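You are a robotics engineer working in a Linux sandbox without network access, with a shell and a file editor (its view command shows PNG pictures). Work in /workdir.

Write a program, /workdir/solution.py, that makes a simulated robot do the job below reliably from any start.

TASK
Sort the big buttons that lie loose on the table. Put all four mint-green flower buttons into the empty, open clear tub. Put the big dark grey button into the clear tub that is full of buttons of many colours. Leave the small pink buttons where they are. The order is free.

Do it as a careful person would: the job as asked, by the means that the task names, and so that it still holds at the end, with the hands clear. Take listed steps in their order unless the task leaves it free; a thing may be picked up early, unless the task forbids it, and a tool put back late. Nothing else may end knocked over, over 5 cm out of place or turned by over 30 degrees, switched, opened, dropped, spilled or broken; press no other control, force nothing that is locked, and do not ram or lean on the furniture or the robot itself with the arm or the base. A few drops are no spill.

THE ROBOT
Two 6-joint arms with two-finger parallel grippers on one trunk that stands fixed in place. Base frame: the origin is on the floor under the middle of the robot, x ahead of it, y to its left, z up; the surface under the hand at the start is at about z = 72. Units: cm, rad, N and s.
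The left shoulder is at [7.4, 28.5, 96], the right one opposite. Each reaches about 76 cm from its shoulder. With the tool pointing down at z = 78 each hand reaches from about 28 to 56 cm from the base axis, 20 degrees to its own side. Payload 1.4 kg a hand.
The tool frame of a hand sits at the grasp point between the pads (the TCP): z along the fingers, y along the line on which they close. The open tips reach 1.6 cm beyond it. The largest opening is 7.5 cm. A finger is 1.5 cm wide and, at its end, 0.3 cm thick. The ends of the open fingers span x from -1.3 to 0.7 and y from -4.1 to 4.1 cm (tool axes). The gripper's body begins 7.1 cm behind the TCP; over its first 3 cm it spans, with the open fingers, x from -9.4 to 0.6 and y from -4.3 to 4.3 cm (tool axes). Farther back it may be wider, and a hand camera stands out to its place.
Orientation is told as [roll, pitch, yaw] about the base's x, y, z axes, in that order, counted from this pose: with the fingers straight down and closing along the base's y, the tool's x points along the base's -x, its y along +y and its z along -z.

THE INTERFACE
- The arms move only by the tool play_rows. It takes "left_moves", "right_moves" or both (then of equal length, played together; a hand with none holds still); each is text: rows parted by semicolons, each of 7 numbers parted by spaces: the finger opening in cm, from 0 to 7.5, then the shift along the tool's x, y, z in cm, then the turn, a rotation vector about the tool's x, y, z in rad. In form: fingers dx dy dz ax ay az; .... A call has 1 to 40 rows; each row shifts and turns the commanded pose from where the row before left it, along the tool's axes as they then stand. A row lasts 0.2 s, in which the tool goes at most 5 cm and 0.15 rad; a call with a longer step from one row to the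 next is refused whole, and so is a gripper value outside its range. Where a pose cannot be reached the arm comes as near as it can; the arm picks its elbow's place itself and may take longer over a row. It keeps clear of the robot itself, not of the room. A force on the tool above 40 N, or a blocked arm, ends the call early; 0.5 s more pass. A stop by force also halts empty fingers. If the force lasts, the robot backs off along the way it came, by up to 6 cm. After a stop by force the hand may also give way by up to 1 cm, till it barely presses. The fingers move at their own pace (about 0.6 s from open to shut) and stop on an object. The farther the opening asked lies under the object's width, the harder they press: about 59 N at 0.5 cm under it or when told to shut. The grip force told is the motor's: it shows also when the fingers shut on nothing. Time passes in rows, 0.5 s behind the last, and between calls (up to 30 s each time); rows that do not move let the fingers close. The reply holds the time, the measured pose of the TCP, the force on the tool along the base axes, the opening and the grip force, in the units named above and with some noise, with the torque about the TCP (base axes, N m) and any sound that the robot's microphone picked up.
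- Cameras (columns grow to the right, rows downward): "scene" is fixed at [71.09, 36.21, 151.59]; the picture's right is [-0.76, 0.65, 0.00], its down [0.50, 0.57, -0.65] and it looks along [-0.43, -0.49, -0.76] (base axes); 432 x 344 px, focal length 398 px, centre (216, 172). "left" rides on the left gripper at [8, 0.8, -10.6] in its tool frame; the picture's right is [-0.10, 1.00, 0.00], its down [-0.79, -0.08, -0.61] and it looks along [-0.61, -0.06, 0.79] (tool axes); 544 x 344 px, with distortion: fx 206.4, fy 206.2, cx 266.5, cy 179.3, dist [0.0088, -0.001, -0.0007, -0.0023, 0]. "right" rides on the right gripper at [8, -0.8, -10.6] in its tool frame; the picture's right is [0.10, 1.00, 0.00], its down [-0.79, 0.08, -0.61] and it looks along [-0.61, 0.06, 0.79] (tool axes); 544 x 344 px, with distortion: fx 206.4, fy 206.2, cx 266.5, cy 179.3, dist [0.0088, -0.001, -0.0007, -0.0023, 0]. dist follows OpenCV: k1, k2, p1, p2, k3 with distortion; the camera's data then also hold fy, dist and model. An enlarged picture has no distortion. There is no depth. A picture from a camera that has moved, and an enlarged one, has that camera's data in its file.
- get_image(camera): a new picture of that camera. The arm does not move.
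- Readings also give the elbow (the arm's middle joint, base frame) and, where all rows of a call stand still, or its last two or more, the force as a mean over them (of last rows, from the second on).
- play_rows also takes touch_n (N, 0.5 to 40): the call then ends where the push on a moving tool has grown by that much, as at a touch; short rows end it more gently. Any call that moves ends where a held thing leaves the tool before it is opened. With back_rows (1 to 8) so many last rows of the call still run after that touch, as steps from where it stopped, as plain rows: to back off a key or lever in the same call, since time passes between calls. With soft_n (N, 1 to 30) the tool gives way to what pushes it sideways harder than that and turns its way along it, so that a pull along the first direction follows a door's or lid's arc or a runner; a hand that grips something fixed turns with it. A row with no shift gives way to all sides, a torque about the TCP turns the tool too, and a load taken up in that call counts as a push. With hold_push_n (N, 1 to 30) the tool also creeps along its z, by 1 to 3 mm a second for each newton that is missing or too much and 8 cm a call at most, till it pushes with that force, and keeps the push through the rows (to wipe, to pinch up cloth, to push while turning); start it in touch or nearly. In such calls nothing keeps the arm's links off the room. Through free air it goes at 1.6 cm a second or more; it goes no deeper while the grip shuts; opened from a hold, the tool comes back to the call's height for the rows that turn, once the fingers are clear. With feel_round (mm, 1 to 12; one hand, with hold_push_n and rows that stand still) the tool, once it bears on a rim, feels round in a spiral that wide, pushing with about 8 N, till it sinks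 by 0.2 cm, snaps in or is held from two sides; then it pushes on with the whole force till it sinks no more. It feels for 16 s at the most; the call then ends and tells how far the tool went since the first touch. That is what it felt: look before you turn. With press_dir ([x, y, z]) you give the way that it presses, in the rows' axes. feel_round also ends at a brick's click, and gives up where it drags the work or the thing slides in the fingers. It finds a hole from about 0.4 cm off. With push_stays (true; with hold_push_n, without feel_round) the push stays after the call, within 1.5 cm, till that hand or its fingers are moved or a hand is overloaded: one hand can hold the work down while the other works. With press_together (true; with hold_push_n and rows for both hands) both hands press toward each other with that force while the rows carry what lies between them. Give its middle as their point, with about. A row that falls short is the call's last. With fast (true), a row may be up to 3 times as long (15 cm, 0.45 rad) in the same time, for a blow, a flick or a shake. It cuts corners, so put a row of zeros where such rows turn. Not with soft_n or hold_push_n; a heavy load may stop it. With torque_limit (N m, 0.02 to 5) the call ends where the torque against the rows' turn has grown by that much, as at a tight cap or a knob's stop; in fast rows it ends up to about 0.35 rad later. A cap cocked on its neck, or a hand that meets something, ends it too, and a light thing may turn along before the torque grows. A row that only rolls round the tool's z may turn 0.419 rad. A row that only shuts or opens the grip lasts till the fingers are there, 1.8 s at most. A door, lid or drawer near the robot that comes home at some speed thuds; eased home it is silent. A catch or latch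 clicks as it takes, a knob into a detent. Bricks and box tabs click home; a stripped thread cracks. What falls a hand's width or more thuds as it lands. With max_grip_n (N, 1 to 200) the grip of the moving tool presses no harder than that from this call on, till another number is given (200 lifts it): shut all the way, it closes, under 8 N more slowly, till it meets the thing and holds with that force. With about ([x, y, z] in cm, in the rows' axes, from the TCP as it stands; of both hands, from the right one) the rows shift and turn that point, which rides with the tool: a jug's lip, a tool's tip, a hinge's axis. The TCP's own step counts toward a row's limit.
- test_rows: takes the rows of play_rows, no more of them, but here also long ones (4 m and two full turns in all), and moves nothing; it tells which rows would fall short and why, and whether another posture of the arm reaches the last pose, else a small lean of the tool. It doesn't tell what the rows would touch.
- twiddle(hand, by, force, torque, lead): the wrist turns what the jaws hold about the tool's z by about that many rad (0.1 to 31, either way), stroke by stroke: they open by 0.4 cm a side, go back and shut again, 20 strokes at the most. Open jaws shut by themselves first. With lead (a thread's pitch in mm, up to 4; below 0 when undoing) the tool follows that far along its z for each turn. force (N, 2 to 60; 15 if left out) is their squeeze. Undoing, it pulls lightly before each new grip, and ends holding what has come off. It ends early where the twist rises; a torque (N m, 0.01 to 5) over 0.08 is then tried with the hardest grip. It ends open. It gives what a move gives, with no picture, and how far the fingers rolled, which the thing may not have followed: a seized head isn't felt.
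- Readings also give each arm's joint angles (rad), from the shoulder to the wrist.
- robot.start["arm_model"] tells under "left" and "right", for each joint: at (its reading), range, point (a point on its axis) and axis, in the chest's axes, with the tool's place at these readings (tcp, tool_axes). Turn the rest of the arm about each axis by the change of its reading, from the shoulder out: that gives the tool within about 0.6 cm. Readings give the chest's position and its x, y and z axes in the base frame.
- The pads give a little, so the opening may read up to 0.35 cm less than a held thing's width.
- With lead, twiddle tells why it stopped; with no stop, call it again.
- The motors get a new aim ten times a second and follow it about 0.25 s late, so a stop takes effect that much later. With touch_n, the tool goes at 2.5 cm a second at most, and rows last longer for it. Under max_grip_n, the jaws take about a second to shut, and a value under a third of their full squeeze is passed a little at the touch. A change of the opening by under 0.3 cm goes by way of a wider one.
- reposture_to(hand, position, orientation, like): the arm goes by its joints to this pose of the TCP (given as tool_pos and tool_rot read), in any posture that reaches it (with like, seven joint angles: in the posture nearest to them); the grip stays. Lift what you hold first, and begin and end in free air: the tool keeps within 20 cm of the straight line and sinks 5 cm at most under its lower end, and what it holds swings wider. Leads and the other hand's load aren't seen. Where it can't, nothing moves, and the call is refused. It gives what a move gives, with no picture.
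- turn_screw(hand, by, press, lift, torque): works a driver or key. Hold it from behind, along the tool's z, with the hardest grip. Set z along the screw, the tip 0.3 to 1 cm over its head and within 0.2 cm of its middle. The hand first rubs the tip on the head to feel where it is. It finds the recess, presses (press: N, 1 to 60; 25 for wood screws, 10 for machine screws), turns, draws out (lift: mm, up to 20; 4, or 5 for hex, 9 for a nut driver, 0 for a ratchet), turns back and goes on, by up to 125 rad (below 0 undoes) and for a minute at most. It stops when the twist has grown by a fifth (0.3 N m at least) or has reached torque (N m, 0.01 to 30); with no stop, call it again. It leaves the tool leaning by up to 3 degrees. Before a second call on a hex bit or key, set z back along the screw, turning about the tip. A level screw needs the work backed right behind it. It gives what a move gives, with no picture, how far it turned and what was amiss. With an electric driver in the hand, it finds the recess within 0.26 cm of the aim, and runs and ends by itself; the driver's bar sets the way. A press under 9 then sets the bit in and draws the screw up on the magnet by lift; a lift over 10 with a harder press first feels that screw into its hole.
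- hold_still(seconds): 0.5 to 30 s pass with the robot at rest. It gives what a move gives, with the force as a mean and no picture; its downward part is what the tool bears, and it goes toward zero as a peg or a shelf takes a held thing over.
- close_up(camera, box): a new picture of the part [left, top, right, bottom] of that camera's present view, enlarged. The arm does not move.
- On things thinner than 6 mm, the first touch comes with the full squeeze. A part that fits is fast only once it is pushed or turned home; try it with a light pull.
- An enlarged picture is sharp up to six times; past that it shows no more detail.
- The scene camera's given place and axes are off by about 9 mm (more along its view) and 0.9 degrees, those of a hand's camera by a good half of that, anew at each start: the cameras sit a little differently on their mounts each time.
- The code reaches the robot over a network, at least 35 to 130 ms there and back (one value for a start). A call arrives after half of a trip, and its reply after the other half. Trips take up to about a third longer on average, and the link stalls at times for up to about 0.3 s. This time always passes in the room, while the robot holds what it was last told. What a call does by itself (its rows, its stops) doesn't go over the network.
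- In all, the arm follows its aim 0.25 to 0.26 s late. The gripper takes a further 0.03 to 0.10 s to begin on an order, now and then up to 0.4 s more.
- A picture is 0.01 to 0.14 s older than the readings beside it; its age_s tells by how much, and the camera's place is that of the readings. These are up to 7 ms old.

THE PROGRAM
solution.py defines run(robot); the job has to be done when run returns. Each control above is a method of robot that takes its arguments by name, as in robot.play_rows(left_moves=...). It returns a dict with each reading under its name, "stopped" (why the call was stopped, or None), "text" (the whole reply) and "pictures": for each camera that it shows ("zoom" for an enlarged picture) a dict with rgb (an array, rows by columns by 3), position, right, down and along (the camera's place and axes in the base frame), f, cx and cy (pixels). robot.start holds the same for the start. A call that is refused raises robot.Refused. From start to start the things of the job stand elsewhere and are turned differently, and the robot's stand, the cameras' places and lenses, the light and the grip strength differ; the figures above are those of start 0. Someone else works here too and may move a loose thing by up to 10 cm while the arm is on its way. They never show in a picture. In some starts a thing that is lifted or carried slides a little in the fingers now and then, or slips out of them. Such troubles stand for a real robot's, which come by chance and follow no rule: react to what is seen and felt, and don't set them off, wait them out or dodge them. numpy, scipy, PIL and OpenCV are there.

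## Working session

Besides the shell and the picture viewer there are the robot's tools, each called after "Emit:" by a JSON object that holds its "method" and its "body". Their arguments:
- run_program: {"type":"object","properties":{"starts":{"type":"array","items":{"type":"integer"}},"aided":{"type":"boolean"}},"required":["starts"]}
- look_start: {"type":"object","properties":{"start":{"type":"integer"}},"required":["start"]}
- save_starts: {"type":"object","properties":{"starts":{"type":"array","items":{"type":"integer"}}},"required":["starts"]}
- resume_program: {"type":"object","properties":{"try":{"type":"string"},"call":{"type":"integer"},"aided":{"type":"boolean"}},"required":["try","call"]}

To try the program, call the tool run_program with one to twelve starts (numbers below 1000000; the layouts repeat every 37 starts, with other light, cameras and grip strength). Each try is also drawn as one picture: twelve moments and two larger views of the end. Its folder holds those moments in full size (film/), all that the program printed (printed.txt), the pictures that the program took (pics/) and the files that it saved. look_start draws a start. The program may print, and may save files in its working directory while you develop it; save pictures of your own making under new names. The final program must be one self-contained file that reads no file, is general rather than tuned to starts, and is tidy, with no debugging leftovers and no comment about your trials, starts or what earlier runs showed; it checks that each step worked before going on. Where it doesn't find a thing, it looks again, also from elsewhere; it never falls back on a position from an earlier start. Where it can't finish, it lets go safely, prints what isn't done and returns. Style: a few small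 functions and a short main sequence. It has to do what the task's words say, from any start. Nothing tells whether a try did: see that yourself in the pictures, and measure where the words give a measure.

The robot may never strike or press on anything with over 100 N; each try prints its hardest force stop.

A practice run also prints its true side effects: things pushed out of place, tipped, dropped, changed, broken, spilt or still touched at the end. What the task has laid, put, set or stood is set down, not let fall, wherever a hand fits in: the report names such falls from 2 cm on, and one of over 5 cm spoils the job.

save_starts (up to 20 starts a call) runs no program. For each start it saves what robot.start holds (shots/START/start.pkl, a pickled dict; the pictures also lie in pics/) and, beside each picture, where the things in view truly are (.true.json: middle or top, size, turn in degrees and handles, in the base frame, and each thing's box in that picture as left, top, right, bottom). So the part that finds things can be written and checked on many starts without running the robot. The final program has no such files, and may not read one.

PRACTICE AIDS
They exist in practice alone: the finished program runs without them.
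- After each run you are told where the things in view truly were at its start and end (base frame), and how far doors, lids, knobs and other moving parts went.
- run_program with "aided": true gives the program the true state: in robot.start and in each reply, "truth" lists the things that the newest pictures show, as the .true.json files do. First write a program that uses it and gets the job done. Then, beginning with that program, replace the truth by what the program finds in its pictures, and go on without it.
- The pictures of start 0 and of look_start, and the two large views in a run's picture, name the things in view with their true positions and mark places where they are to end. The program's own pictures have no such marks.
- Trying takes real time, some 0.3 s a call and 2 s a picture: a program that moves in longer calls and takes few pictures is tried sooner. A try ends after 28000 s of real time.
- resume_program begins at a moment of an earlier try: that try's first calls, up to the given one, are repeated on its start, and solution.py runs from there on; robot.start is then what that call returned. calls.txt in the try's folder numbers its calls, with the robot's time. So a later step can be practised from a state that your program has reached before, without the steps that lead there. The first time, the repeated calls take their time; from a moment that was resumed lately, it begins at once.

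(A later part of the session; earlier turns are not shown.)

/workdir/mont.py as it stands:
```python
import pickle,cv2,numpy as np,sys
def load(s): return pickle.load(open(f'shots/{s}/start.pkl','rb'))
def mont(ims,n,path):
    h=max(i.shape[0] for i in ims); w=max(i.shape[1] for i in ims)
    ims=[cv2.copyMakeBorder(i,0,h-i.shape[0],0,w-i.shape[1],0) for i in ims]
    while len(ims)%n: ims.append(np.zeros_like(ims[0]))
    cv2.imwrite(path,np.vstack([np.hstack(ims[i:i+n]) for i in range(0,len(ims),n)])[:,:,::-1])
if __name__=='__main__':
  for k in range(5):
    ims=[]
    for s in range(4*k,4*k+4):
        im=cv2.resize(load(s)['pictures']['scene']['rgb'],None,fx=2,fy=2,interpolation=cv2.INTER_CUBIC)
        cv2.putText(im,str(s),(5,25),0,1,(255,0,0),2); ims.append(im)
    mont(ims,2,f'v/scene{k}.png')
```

View /workdir/v/scene0.png

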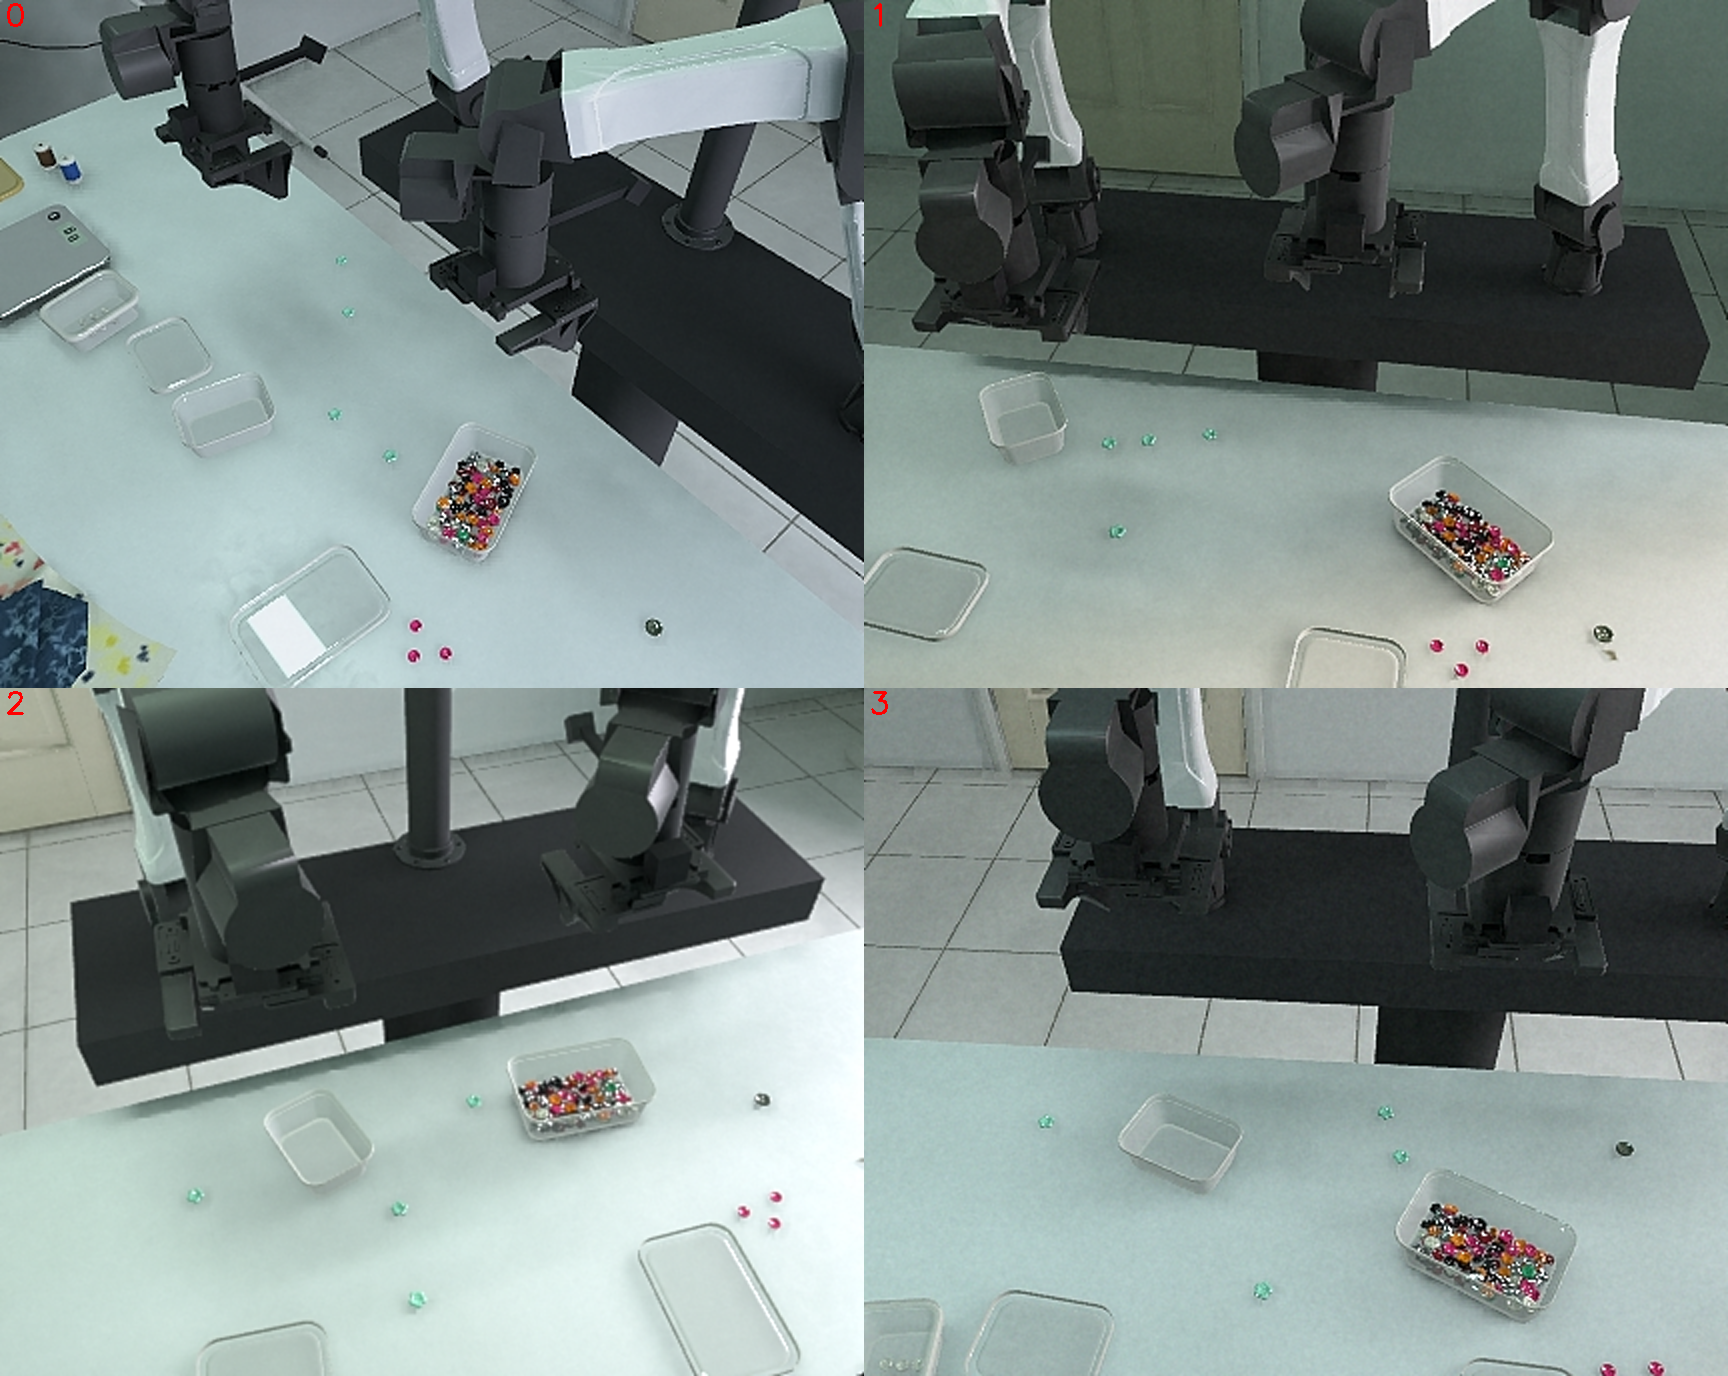

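View /workdir/v/scene1.png

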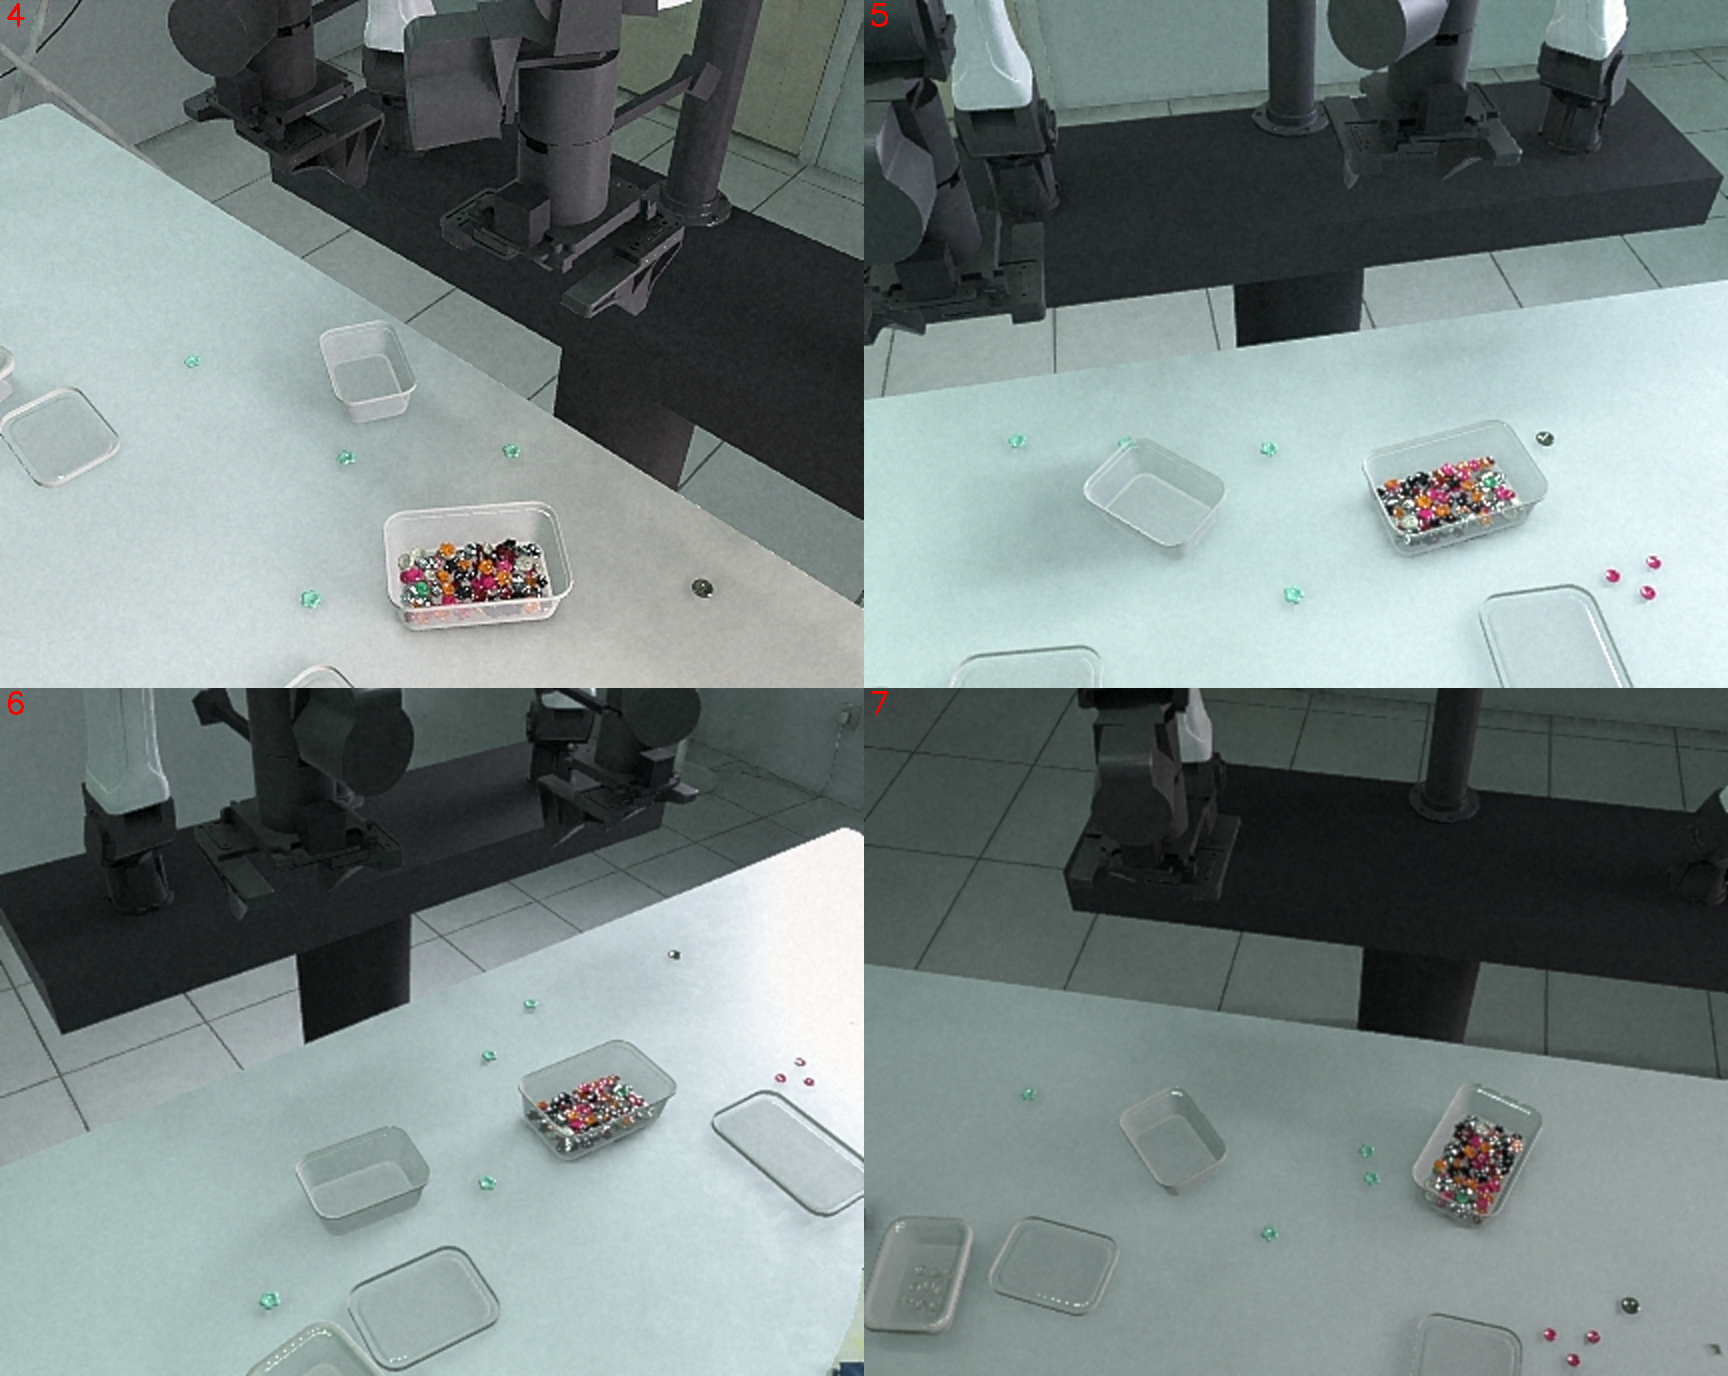

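View /workdir/v/scene2.png

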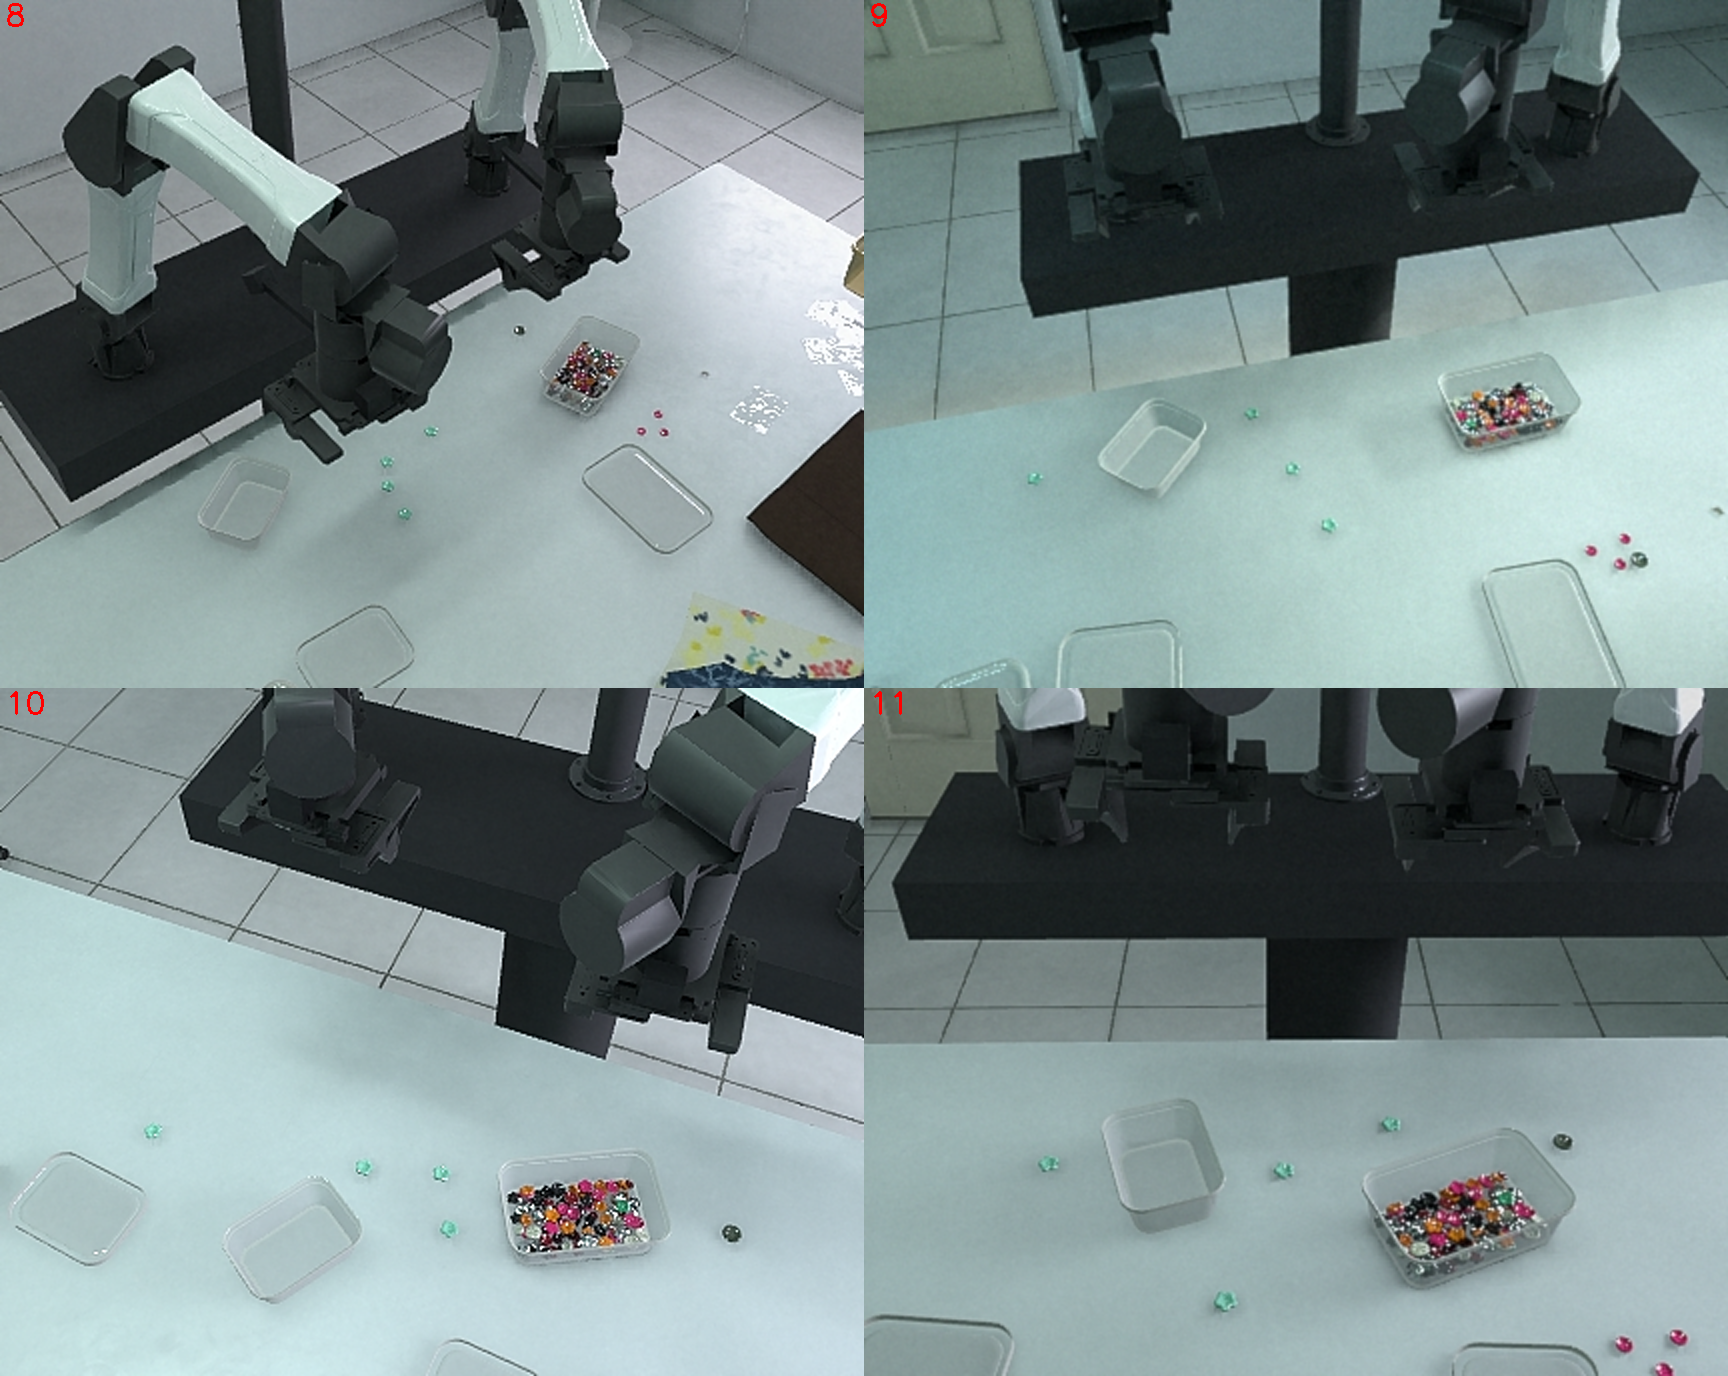

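```bash
cd /workdir; cat > truth.py <<'E'
import json,pickle,numpy as np
def things(s):
    out={}
    for c in ['scene','left','right']:
      for t in json.load(open(f'shots/{s}/pics/000_{c}.true.json'))['things']:
        if 'spare' in t['name'] or 'mm' not in t['name']:
            k=(t['name'],tuple(t.get('centre',t.get('top',[0,0]))[:2]))
            out.setdefault(k,t)
    return out
if __name__=='__main__':
  for s in range(26):
    d=pickle.load(open(f'shots/{s}/start.pkl','rb'))
    T=things(s)
    g=lambda n:[k[1] for k in T if k[0]==n]
    print(s,'F',g('18 mm spare flower button'),'G',g('18 mm spare button'),'S',g('sorting tub'),'M',g('mixed button tub'), [ (k,T[k]) for k in T if k[0] not in('18 mm spare flower button','18 mm spare button','sorting tub','mixed button tub') or 'size' not in T[k]])
  for s in range(26):
    d=pickle.load(open(f'shots/{s}/start.pkl','rb'))
    print(s,d['left_tool_pos'],d['right_tool_pos'],d['pictures']['scene']['position'],d['pictures']['scene']['f'], set(t['foot_top_z'][0] for t in things(s).values() if 'foot_top_z' in t))
E
python3 truth.py
```

```text
0 F [(42.6, -15.3), (41.2, -6.1), (31.0, -28.1), (25.5, -37.0)] G [(33.7, 27.7)] S [(53.5, -22.4)] M [(37.9, 5.1)] []
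1 F [(23.4, -9.7), (25.3, -16.5), (26.4, -20.8), (38.6, -16.0)] G [(43.7, 31.7)] S [(26.0, -30.6)] M [(35.1, 19.1)] []
2 F [(45.7, -17.6), (25.0, -4.4), (35.8, -16.4), (27.7, -36.0)] G [(35.1, 26.7)] S [(26.9, -22.5)] M [(28.9, 6.4)] []
3 F [(46.9, -18.6), (30.9, -6.0), (25.2, -7.7), (29.1, -44.1)] G [(28.3, 17.1)] S [(32.7, -28.4)] M [(42.2, 1.3)] []
4 F [(49.0, -0.7), (36.2, -9.9), (24.7, 1.2), (38.1, -31.7)] G [(25.6, 22.9)] S [(28.0, -15.3)] M [(38.5, 8.3)] []
5 F [(48.4, -10.5), (32.6, -9.7), (29.3, -23.1), (26.8, -33.5)] G [(36.7, 17.0)] S [(38.1, -20.8)] M [(42.2, 5.2)] []
6 F [(50.9, -14.9), (31.5, 6.7), (36.3, -3.3), (50.8, -38.0)] G [(33.8, 29.7)] S [(45.7, -25.6)] M [(49.7, -0.1)] []
7 F [(39.8, -3.3), (43.1, -2.4), (51.3, -11.9), (38.9, -42.4)] G [(52.8, 24.3)] S [(43.7, -23.8)] M [(39.9, 8.2)] [(('empty zip bag', (61.2, 57.4)), {'name': 'empty zip bag', 'centre': [61.2, 57.4, 72.2], 'corners': [[65.3, 55.6, 72.3], [64.2, 60.7, 72.3], [56.6, 59.0, 72.0], [57.7, 53.9, 72.1]], 'top_z': 72.3, 'own_corners': [[56.6, 59.0, 72.0], [57.7, 53.9, 72.1], [65.3, 55.6, 72.3], [64.2, 60.7, 72.3]], 'lies_open': 1.0}), (('empty zip bag', (61.9, 58.1)), {'name': 'empty zip bag', 'centre': [61.9, 58.1, 72.3], 'corners': [[66.3, 58.6, 72.3], [59.5, 62.5, 72.0], [56.9, 58.0, 72.1], [63.7, 54.1, 72.3]], 'top_z': 72.5, 'own_corners': [[59.5, 62.5, 72.0], [56.9, 58.0, 72.1], [63.7, 54.1, 72.3], [66.3, 58.6, 72.3]], 'lies_open': 1.0}), (('empty zip bag', (64.7, 50.8)), {'name': 'empty zip bag', 'centre': [64.7, 50.8, 72.1], 'corners': [[68.8, 52.3, 72.1], [64.6, 55.3, 72.4], [60.1, 48.9, 72.1], [64.4, 45.9, 72.1]], 'top_z': 72.4, 'own_corners': [[60.1, 48.9, 72.1], [64.4, 45.9, 72.1], [68.8, 52.3, 72.1], [64.6, 55.3, 72.4]], 'lies_open': 1.0}), (('empty zip bag', (63.8, 58.2)), {'name':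 'empty zip bag', 'centre': [63.8, 58.2, 72.1], 'corners': [[67.8, 56.2, 72.1], [64.2, 63.1, 72.1], [59.6, 60.6, 72.0], [63.3, 53.8, 72.1]], 'top_z': 72.2, 'own_corners': [[64.2, 63.1, 72.1], [59.6, 60.6, 72.0], [63.3, 53.8, 72.1], [67.8, 56.2, 72.1]], 'lies_open': 1.0}), (('empty zip bag', (65.5, 58.5)), {'name': 'empty zip bag', 'centre': [65.5, 58.5, 72.1], 'corners': [[69.7, 59.8, 72.0], [65.6, 63.0, 72.1], [60.9, 56.8, 72.0], [65.0, 53.6, 72.0]], 'top_z': 72.1, 'own_corners': [[60.9, 56.8, 72.0], [65.0, 53.6, 72.0], [69.7, 59.8, 72.0], [65.6, 63.0, 72.1]], 'lies_open': 1.0}), (('empty zip bag', (66.9, 58.4)), {'name': 'empty zip bag', 'centre': [66.9, 58.4, 72.3], 'corners': [[71.4, 58.0, 72.1], [65.5, 63.1, 72.2], [62.1, 59.2, 72.5], [68.0, 54.1, 72.2]], 'top_z': 72.6, 'own_corners': [[65.5, 63.1, 72.2], [62.1, 59.2, 72.5], [68.0, 54.1, 72.2], [71.4, 58.0, 72.1]], 'lies_open': 1.0}), (('unzipped bag', (64.9, 32.3)), {'name': 'unzipped bag', 'centre': [64.9, 32.3, 72.1], 'corners': [[67.9, 29.1, 72.1], [66.9, 36.8, 72.1], [61.7, 36.1, 72.0], [62.8, 28.4, 72.1]], 'top_z': 72.2, 'own_corners': [[66.9, 36.8, 72.1], [61.7, 36.1, 72.0], [62.8, 28.4, 72.1], [67.9, 29.1, 72.1]], 'lies_open': 1.0}), (('empty zip bag', (68.2, 55.1)), {'name': 'empty zip bag', 'centre': [68.2, 55.1, 72.5], 'corners': [[72.7, 53.2, 72.2], [68.2, 59.5, 72.7], [64.0, 56.5, 72.6], [68.5, 50.2, 72.1]], 'top_z': 72.8, 'own_corners': [[68.5, 50.2, 72.1], [72.7, 53.2, 72.2], [68.2, 59.5, 72.7], [64.0, 56.5, 72.6]], 'lies_open': 1.0}), (('empty zip bag', (68.3, 58.1)), {'name': 'empty zip bag', 'centre': [68.3, 58.1, 72.5], 'corners': [[72.7, 57.5, 72.2], [67.1, 62.9, 72.4], [63.5, 59.1, 72.6], [69.1, 53.7, 72.3]], 'top_z': 72.7, 'own_corners': [[67.1, 62.9, 72.4], [63.5, 59.1, 72.6], [69.1, 53.7, 72.3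], [72.7, 57.5, 72.2]], 'lies_open': 1.0})]
8 F [(29.4, -0.5), (29.7, -8.2), (32.8, -10.5), (37.4, -11.5)] G [(22.8, 22.4)] S [(25.5, -26.4)] M [(35.6, 23.1)] []
9 F [(47.9, -14.3), (31.0, -19.5), (39.9, -16.5), (34.5, -45.1)] G [(59.2, 16.0)] S [(35.4, -31.4)] M [(38.2, 9.4)] []
10 F [(47.5, 1.0), (42.3, -1.8), (44.5, -9.1), (48.6, -30.4)] G [(38.1, 25.9)] S [(54.9, -11.3)] M [(42.2, 11.9)] []
11 F [(52.9, -11.8), (40.2, -7.2), (34.9, 2.4), (39.1, -27.0)] G [(37.3, 17.2)] S [(41.4, -17.1)] M [(46.4, 6.7)] []
12 F [(56.1, -14.4), (28.4, -10.6), (27.0, -24.8), (26.2, -34.8)] G [(32.8, 14.9)] S [(43.2, -20.0)] M [(35.3, 3.1)] []
13 F [(48.0, -9.5), (40.2, -14.5), (39.7, -2.1), (38.4, -46.8)] G [(39.6, 20.6)] S [(33.4, -24.9)] M [(33.0, 6.2)] []
14 F [(42.4, -4.7), (31.8, 3.1), (22.7, -15.3), (46.1, -34.0)] G [(49.0, 19.2)] S [(51.1, -16.9)] M [(36.2, 20.2)] []
15 F [(59.2, -10.9), (53.5, -3.2), (32.1, -14.7), (37.0, -28.0)] G [(44.0, 24.8)] S [(44.5, -17.6)] M [(42.4, 7.7)] []
16 F [(30.2, -6.7), (36.8, -9.7), (39.6, -20.0), (32.2, -32.8)] G [(50.8, 27.8)] S [(52.5, -14.6)] M [(32.2, 6.1)] []
17 F [(36.5, -5.0), (31.2, -14.5), (24.1, -2.9), (25.6, -39.7)] G [(36.9, 29.6)] S [(41.4, -18.5)] M [(24.8, 4.6)] []
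18 F [(38.6, -1.9), (34.5, 10.0), (32.0, -7.4), (52.7, -17.5)] G [(36.2, 15.8)] S [(37.3, -18.2)] M [(48.0, 16.4)] []
19 F [(28.3, -9.0), (23.5, -4.0), (25.2, 1.4), (35.7, -37.4)] G [(28.5, 28.1)] S [(46.7, -17.7)] M [(37.6, 10.6)] []
20 F [(49.8, -15.4), (50.1, -4.7), (43.6, -2.1), (43.2, -35.3)] G [(30.5, 23.7)] S [(26.5, -17.7)] M [(34.7, 12.4)] []
21 F [(51.5, -2.3), (21.5, 1.2), (35.6, -8.4), (31.2, -20.7)] G [(33.0, 21.8)] S [(23.1, -22.6)] M [(33.8, 12.3)] []
22 F [(56.0, -7.0), (45.7, 1.1), (45.2, -5.3), (26.5, -24.8)] G [(49.6, 18.2)] S [(34.7, -9.1)] M [(30.9, 9.4)] []
23 F [(24.6, -2.8), (20.7, 3.9), (36.7, -1.3), (20.4, -29.6)] G [(37.7, 33.9)] S [(42.2, -15.4)] M [(34.5, 9.4)] []
24 F [(44.2, 2.7), (38.3, -6.3), (34.6, -11.9), (27.1, -25.3)] G [(27.1, 23.6)] S [(46.0, -9.1)] M [(33.5, 10.5)] []
25 F [(54.2, -2.0), (37.1, -1.7), (27.4, -20.6), (33.7, -32.3)] G [(32.5, 29.1)] S [(42.4, -14.9)] M [(40.0, 8.4)] []
0 [27.3, 2.21, 95.27] [36.22, -34.41, 95.15] [ 71.09  36.21 151.59] 397.6 {72.0}
1 [26.74, 5.8, 97.7] [33.18, -21.47, 95.15] [ 93.24   9.72 141.12] 428.8 {72.0}
2 [26.61, 5.77, 99.91] [30.33, -25.22, 101.45] [ 80.8  -27.41 146.29] 420.0 {72.0}
3 [27.14, -0.11, 98.09] [27.02, -28.69, 101.6] [ 84.73 -11.51 144.71] 437.0 {72.0}
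4 [26.41, 7.37, 99.34] [28.68, -17.12, 99.29] [ 73.56  35.46 140.8 ] 470.1 {72.0}
5 [26.92, 3.46, 98.64] [33.55, -31.81, 95.13] [ 85.13 -19.1  139.21] 444.5 {72.0}
6 [31.8, 9.65, 95.22] [33.9, -25.53, 99.7] [ 90.76 -51.31 136.14] 425.0 {72.0}
7 [35.77, 47.62, 95.02] [31.3, -23.98, 102.24] [ 95.76  -1.29 160.78] 472.6 {72.0}
8 [31.13, 12.06, 95.23] [34.14, -19.91, 95.16] [ 89.3  -54.94 168.32] 472.6 {72.0}
9 [27.14, 3.32, 98.32] [27.96, -27.79, 101.41] [ 94.06 -27.16 152.95] 428.2 {72.0}
10 [31.19, 12.24, 95.14] [29.11, -16.16, 100.18] [ 83.19  11.86 155.71] 472.6 {72.0}
11 [26.67, 5.41, 95.25] [30.24, -14.06, 99.23] [ 93.87  -9.62 131.44] 472.6 {72.0}
12 [27.34, 1.01, 98.05] [30.91, -32.44, 99.22] [ 81.7   -8.46 147.51] 391.0 {72.0}
13 [26.83, 4.61, 95.25] [31.05, -23.99, 95.12] [ 92.71 -33.22 142.21] 414.7 {72.0}
14 [31.0, 12.14, 95.2] [30.59, -13.23, 95.17] [ 93.71 -37.48 131.98] 401.2 {72.0}
15 [32.39, 8.58, 95.18] [30.02, -14.49, 99.31] [ 82.53 -50.03 127.52] 422.7 {72.0}
16 [26.41, 7.02, 97.97] [35.6, -21.91, 95.13] [ 74.76 -46.48 148.17] 383.7 {72.0}
17 [26.63, 6.34, 97.16] [34.37, -19.41, 95.16] [ 88.63  29.06 135.01] 459.6 {72.0}
18 [31.33, 11.06, 95.21] [30.29, -13.88, 98.38] [ 61.18  59.79 129.95] 380.5 {72.0}
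19 [32.6, 6.92, 95.3] [33.44, -20.86, 95.13] [ 15.4  -69.48 141.54] 449.6 {72.0}
20 [31.73, 9.27, 95.29] [36.55, -20.23, 95.11] [ 79.75  43.03 132.16] 447.7 {72.0}
21 [32.13, 8.54, 95.25] [29.16, -16.15, 98.28] [ 83.57   5.21 143.22] 365.7 {72.0}
22 [31.52, 10.6, 97.34] [28.98, -16.59, 99.26] [ 89.14 -25.41 136.37] 391.3 {72.0}
23 [31.78, 9.92, 95.25] [30.2, -14.1, 98.84] [ 73.05 -36.27 147.49] 458.7 {72.0}
24 [27.15, 44.88, 99.22] [29.67, -15.13, 97.46] [ 91.66 -21.8  137.88] 422.9 {72.0}
25 [32.16, 7.93, 95.23] [30.18, -14.13, 100.78] [ 92.61 -63.91 164.95] 472.6 {72.0}
```

```bash
cd /workdir; python3 -c "
from mont import *
ims=[]
for s in range(12,26):
    im=load(s)['pictures']['scene']['rgb'].copy(); cv2.putText(im,str(s),(5,25),0,1,(255,0,0),2); ims.append(im)
mont(ims,4,'v/a.png')
ims=[]
for s,c in [(0,'left'),(0,'right'),(9,'left'),(9,'right')]:
    im=cv2.resize(load(s)['pictures'][c]['rgb'],None,fx=1.6,fy=1.6,interpolation=cv2.INTER_CUBIC); cv2.putText(im,str(s),(5,25),0,1,(255,0,0),2); ims.append(im)
mont(ims,2,'v/b.png')
"
```

```text
(no output)
```

View /workdir/v/a.png

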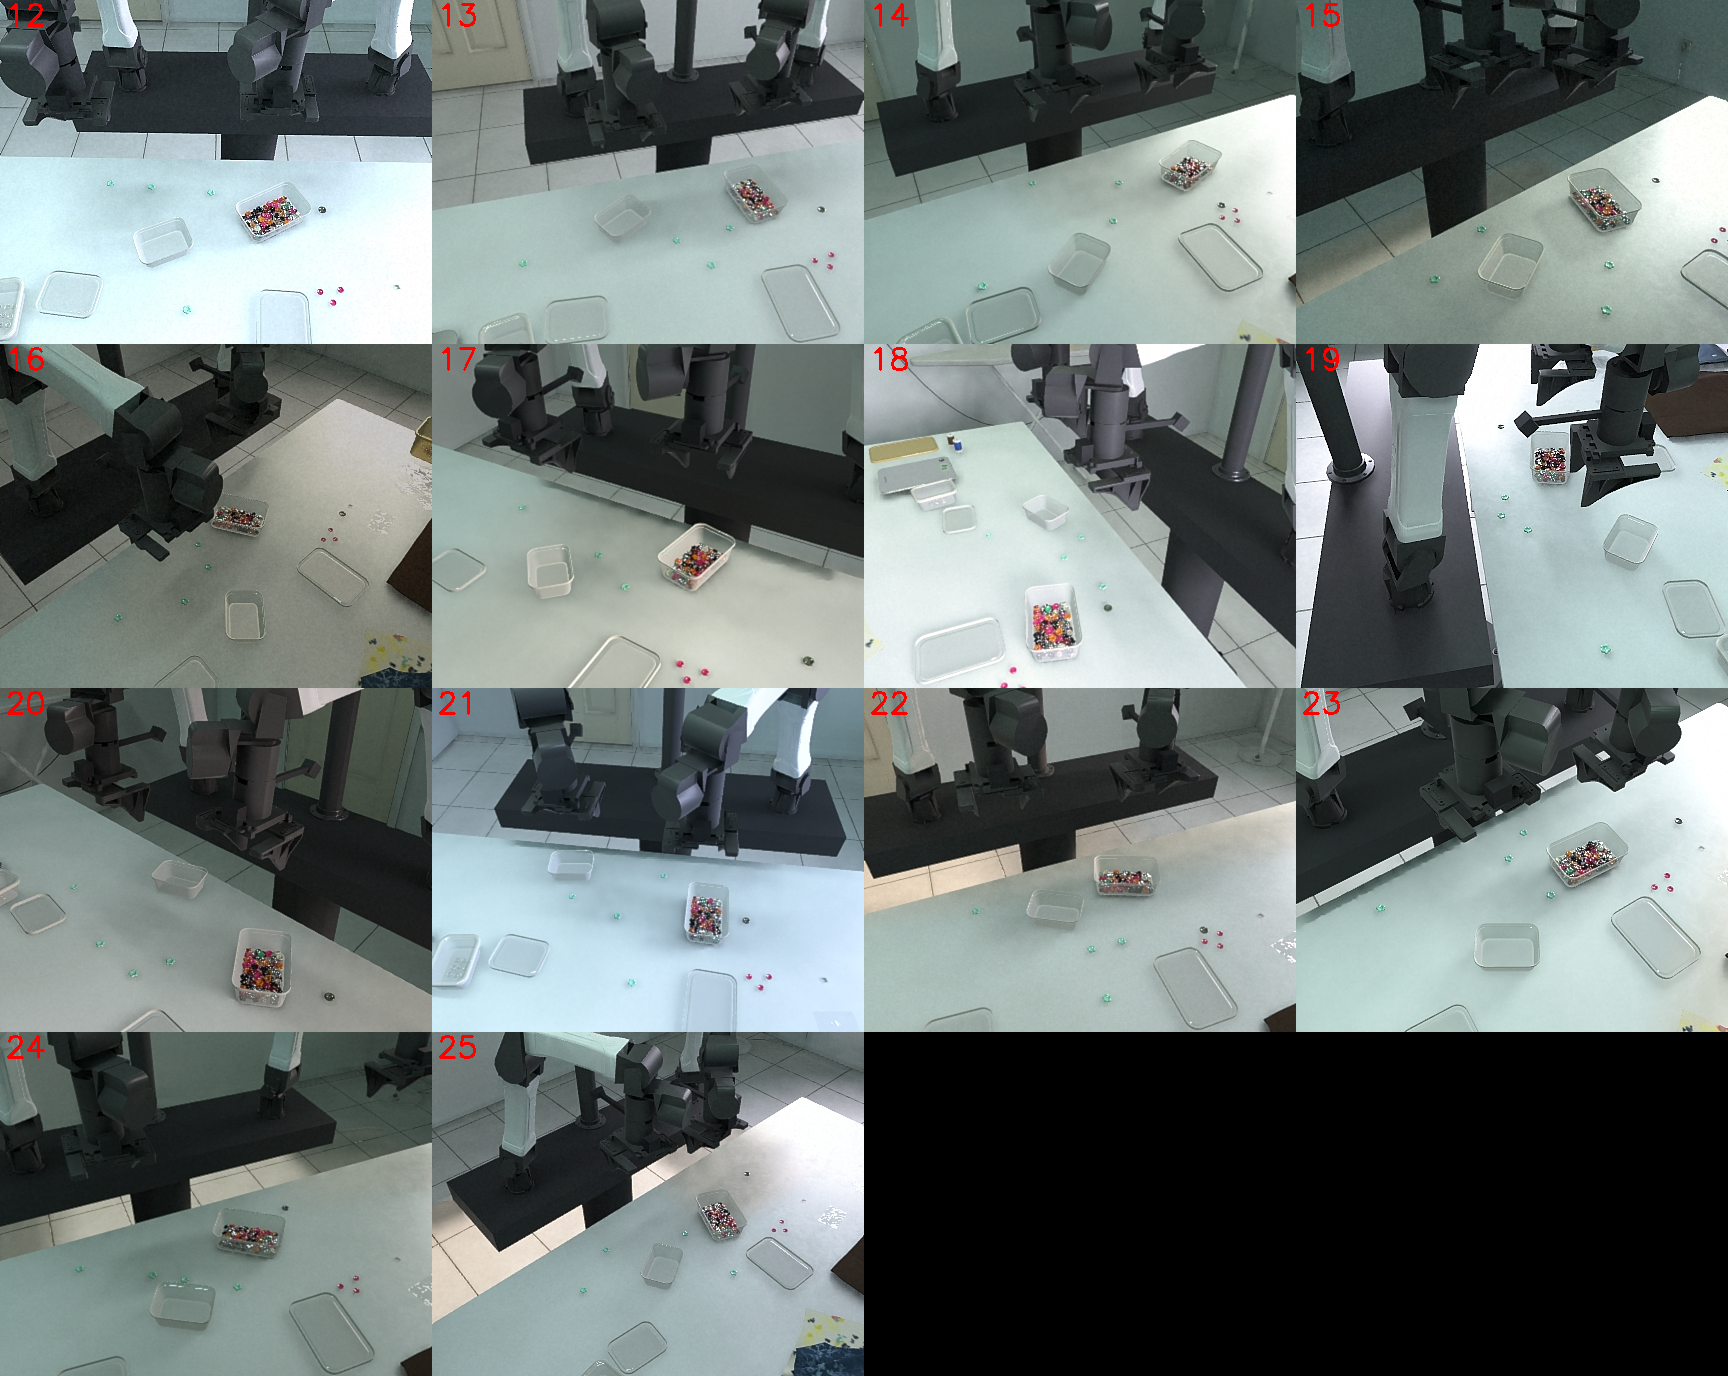

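View /workdir/v/b.png

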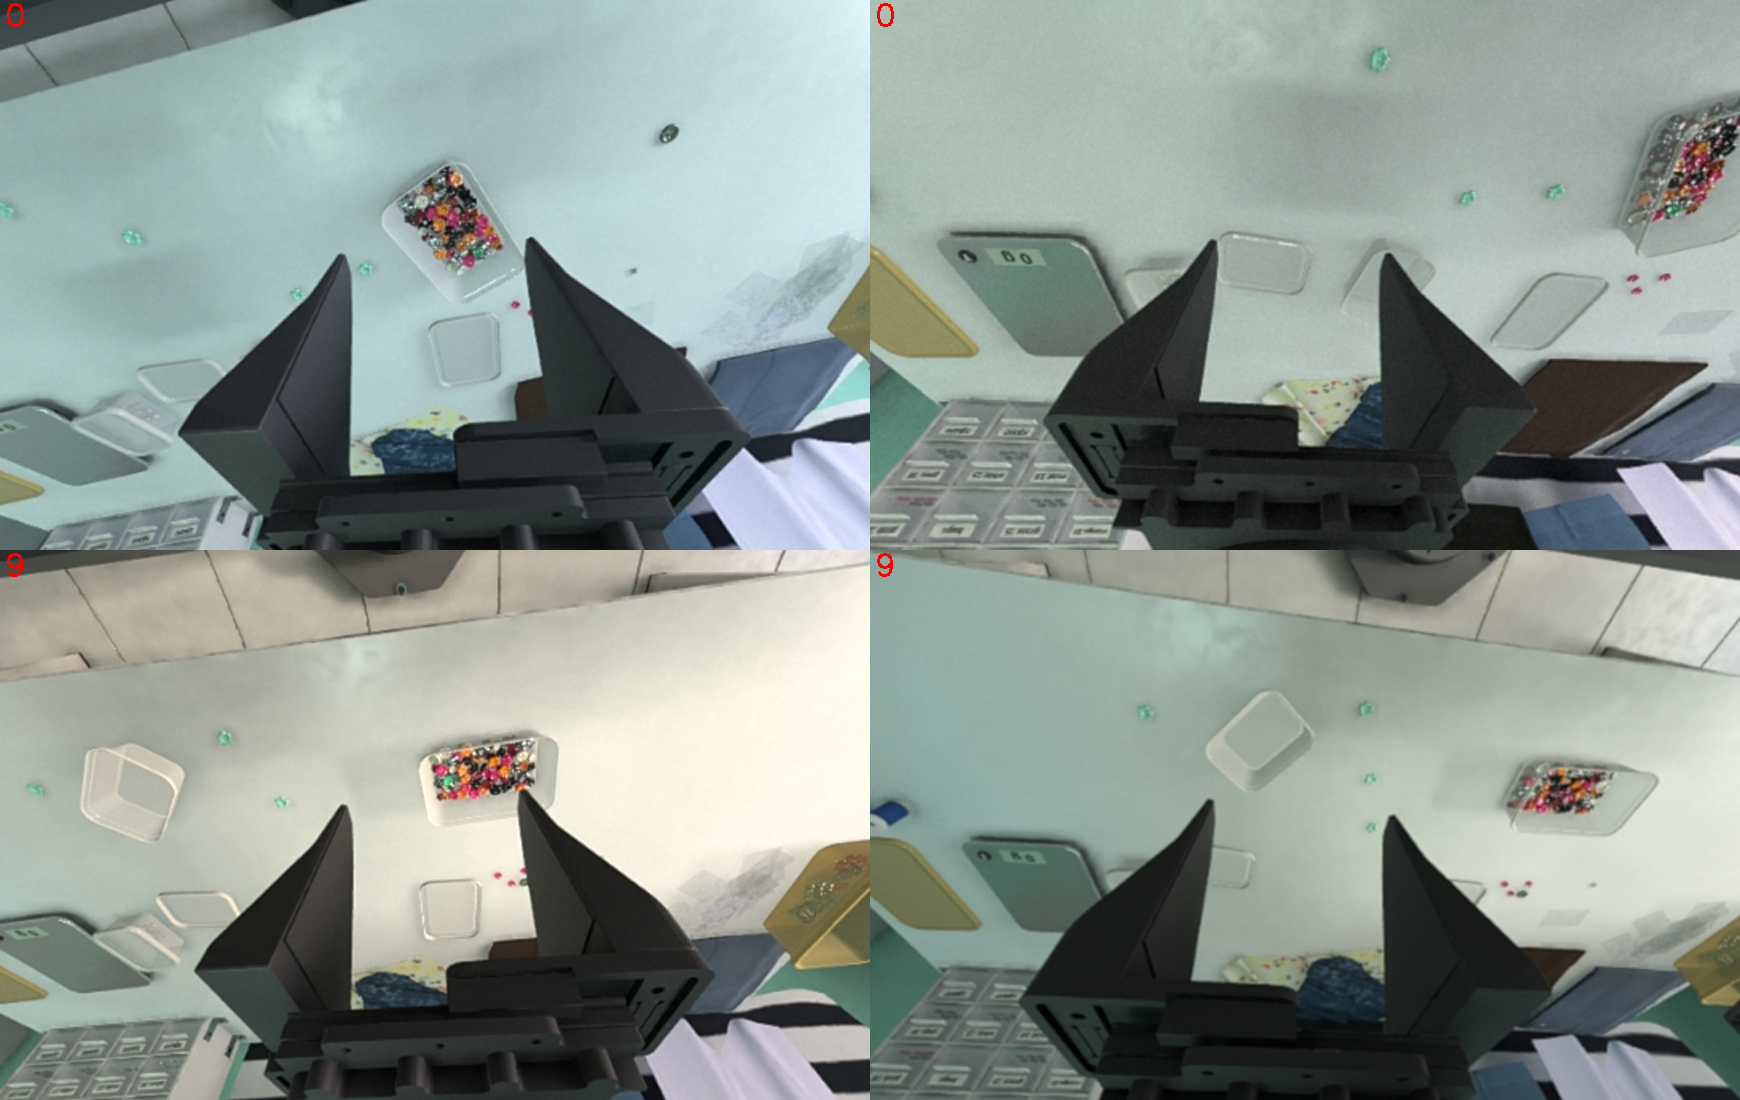

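```bash
cd /workdir; cat > solution.py <<'E'
import numpy as np, pickle
from scipy.spatial.transform import Rotation as Rot
DOWN=np.diag([-1.,1,-1])
def R_of(rpy): return Rot.from_euler('xyz',rpy).as_matrix()@DOWN
LOG=[]
class Arm:
    def __init__(s,robot,side):
        s.robot,s.side=robot,side; s.upd(robot.start); s.cp,s.cR=s.p.copy(),s.R.copy(); s.g=7.5
    def upd(s,r):
        s.p=np.array(r[s.side+'_tool_pos']); s.R=R_of(r[s.side+'_tool_rot']); s.r=r
    def go(s,p=None,rpy=None,g=None,step=4,still=0,tag='',**kw):
        p=s.cp if p is None else np.array(p,float); R=s.cR if rpy is None else R_of(rpy)
        if g is not None: s.g=g
        rv=Rot.from_matrix(s.cR.T@R).as_rotvec()
        n=int(max(1,np.ceil(np.linalg.norm(p-s.cp)/step),np.ceil(np.linalg.norm(rv)/.13)))
        rows=[];Rc=s.cR
        for i in range(n):
            d=Rc.T@(p-s.cp)/n; rows.append([s.g,*d,*(rv/n)]); Rc=Rc@Rot.from_rotvec(rv/n).as_matrix()
        rows+=[[s.g,0,0,0,0,0,0]]*still
        r=s.robot.play_rows(**{s.side+'_moves':';'.join(' '.join('%.4f'%v for v in row) for row in rows)},**kw)
        s.cp,s.cR=p,R; s.upd(r); LOG.append((tag,s.side,p,R,r))
        print(tag,'t',r['time'],'cmd',p.round(2),'err',(s.p-p).round(2),'rot',r[s.side+'_tool_rot'],'F',r[s.side+'_force'],'w',r[s.side+'_gripper_width'],r[s.side+'_gripper_force'],r['stopped'],list(r['pictures']))
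        return r
def run(robot):
    R=Arm(robot,'right')
    r=R.go([36,-30,90],[0,0,0]); print(r['text']); print(r.keys())
    R.go(); R.go(still=3)
    for p in ([36.3,-30,90],[36.6,-30,90],[36.9,-30,90],[37.2,-30,90],[36.9,-30,90],[36.6,-30,90],[36.3,-30,90],[36,-30,90],[36,-29.7,90],[36,-29.4,90],[36,-29.1,90],[36,-29.4,90],[36,-29.7,90],[36,-30,90]): R.go(p)
    R.go([31,-28.1,80],g=3.5)
    r=robot.get_image(camera='right'); LOG.append(('img','right',None,None,r)); print(r['text'],r.keys())
    R.go([31,-28.1,76])
    r=robot.close_up(camera='right',box=[200,100,336,186]); LOG.append(('zoom','right',None,None,r)); print(r['text'],{k:(v if k!='rgb' else v.shape) for k,v in r['pictures']['zoom'].items()})
    r=R.go([31,-28.1,72.5],step=.2,touch_n=4); print(r['text'])
    r=robot.close_up(camera='right',box=[200,100,336,186]); LOG.append(('zoom','right',None,None,r))
    r=robot.close_up(camera='scene',box=[130,110,220,182]); LOG.append(('zoom','scene',None,None,r));print({k:(v if k!='rgb' else v.shape) for k,v in r['pictures']['zoom'].items()})
    R.go(still=2)
    r=R.go(g=0); print(r['text'])
    r=robot.close_up(camera='right',box=[200,100,336,186]); LOG.append(('zoom','right',None,None,r))
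    R.go(R.cp+[0,0,6],step=1)
    r=robot.close_up(camera='right',box=[200,100,336,186]); LOG.append(('zoom','right',None,None,r))
    print(robot.test_rows(right_moves='0 12 0 5 0 0 0; 0 -45 0 0 0 0 0'))
    pickle.dump(LOG,open('log.pkl','wb'))
E
```

```text
(no output)
```

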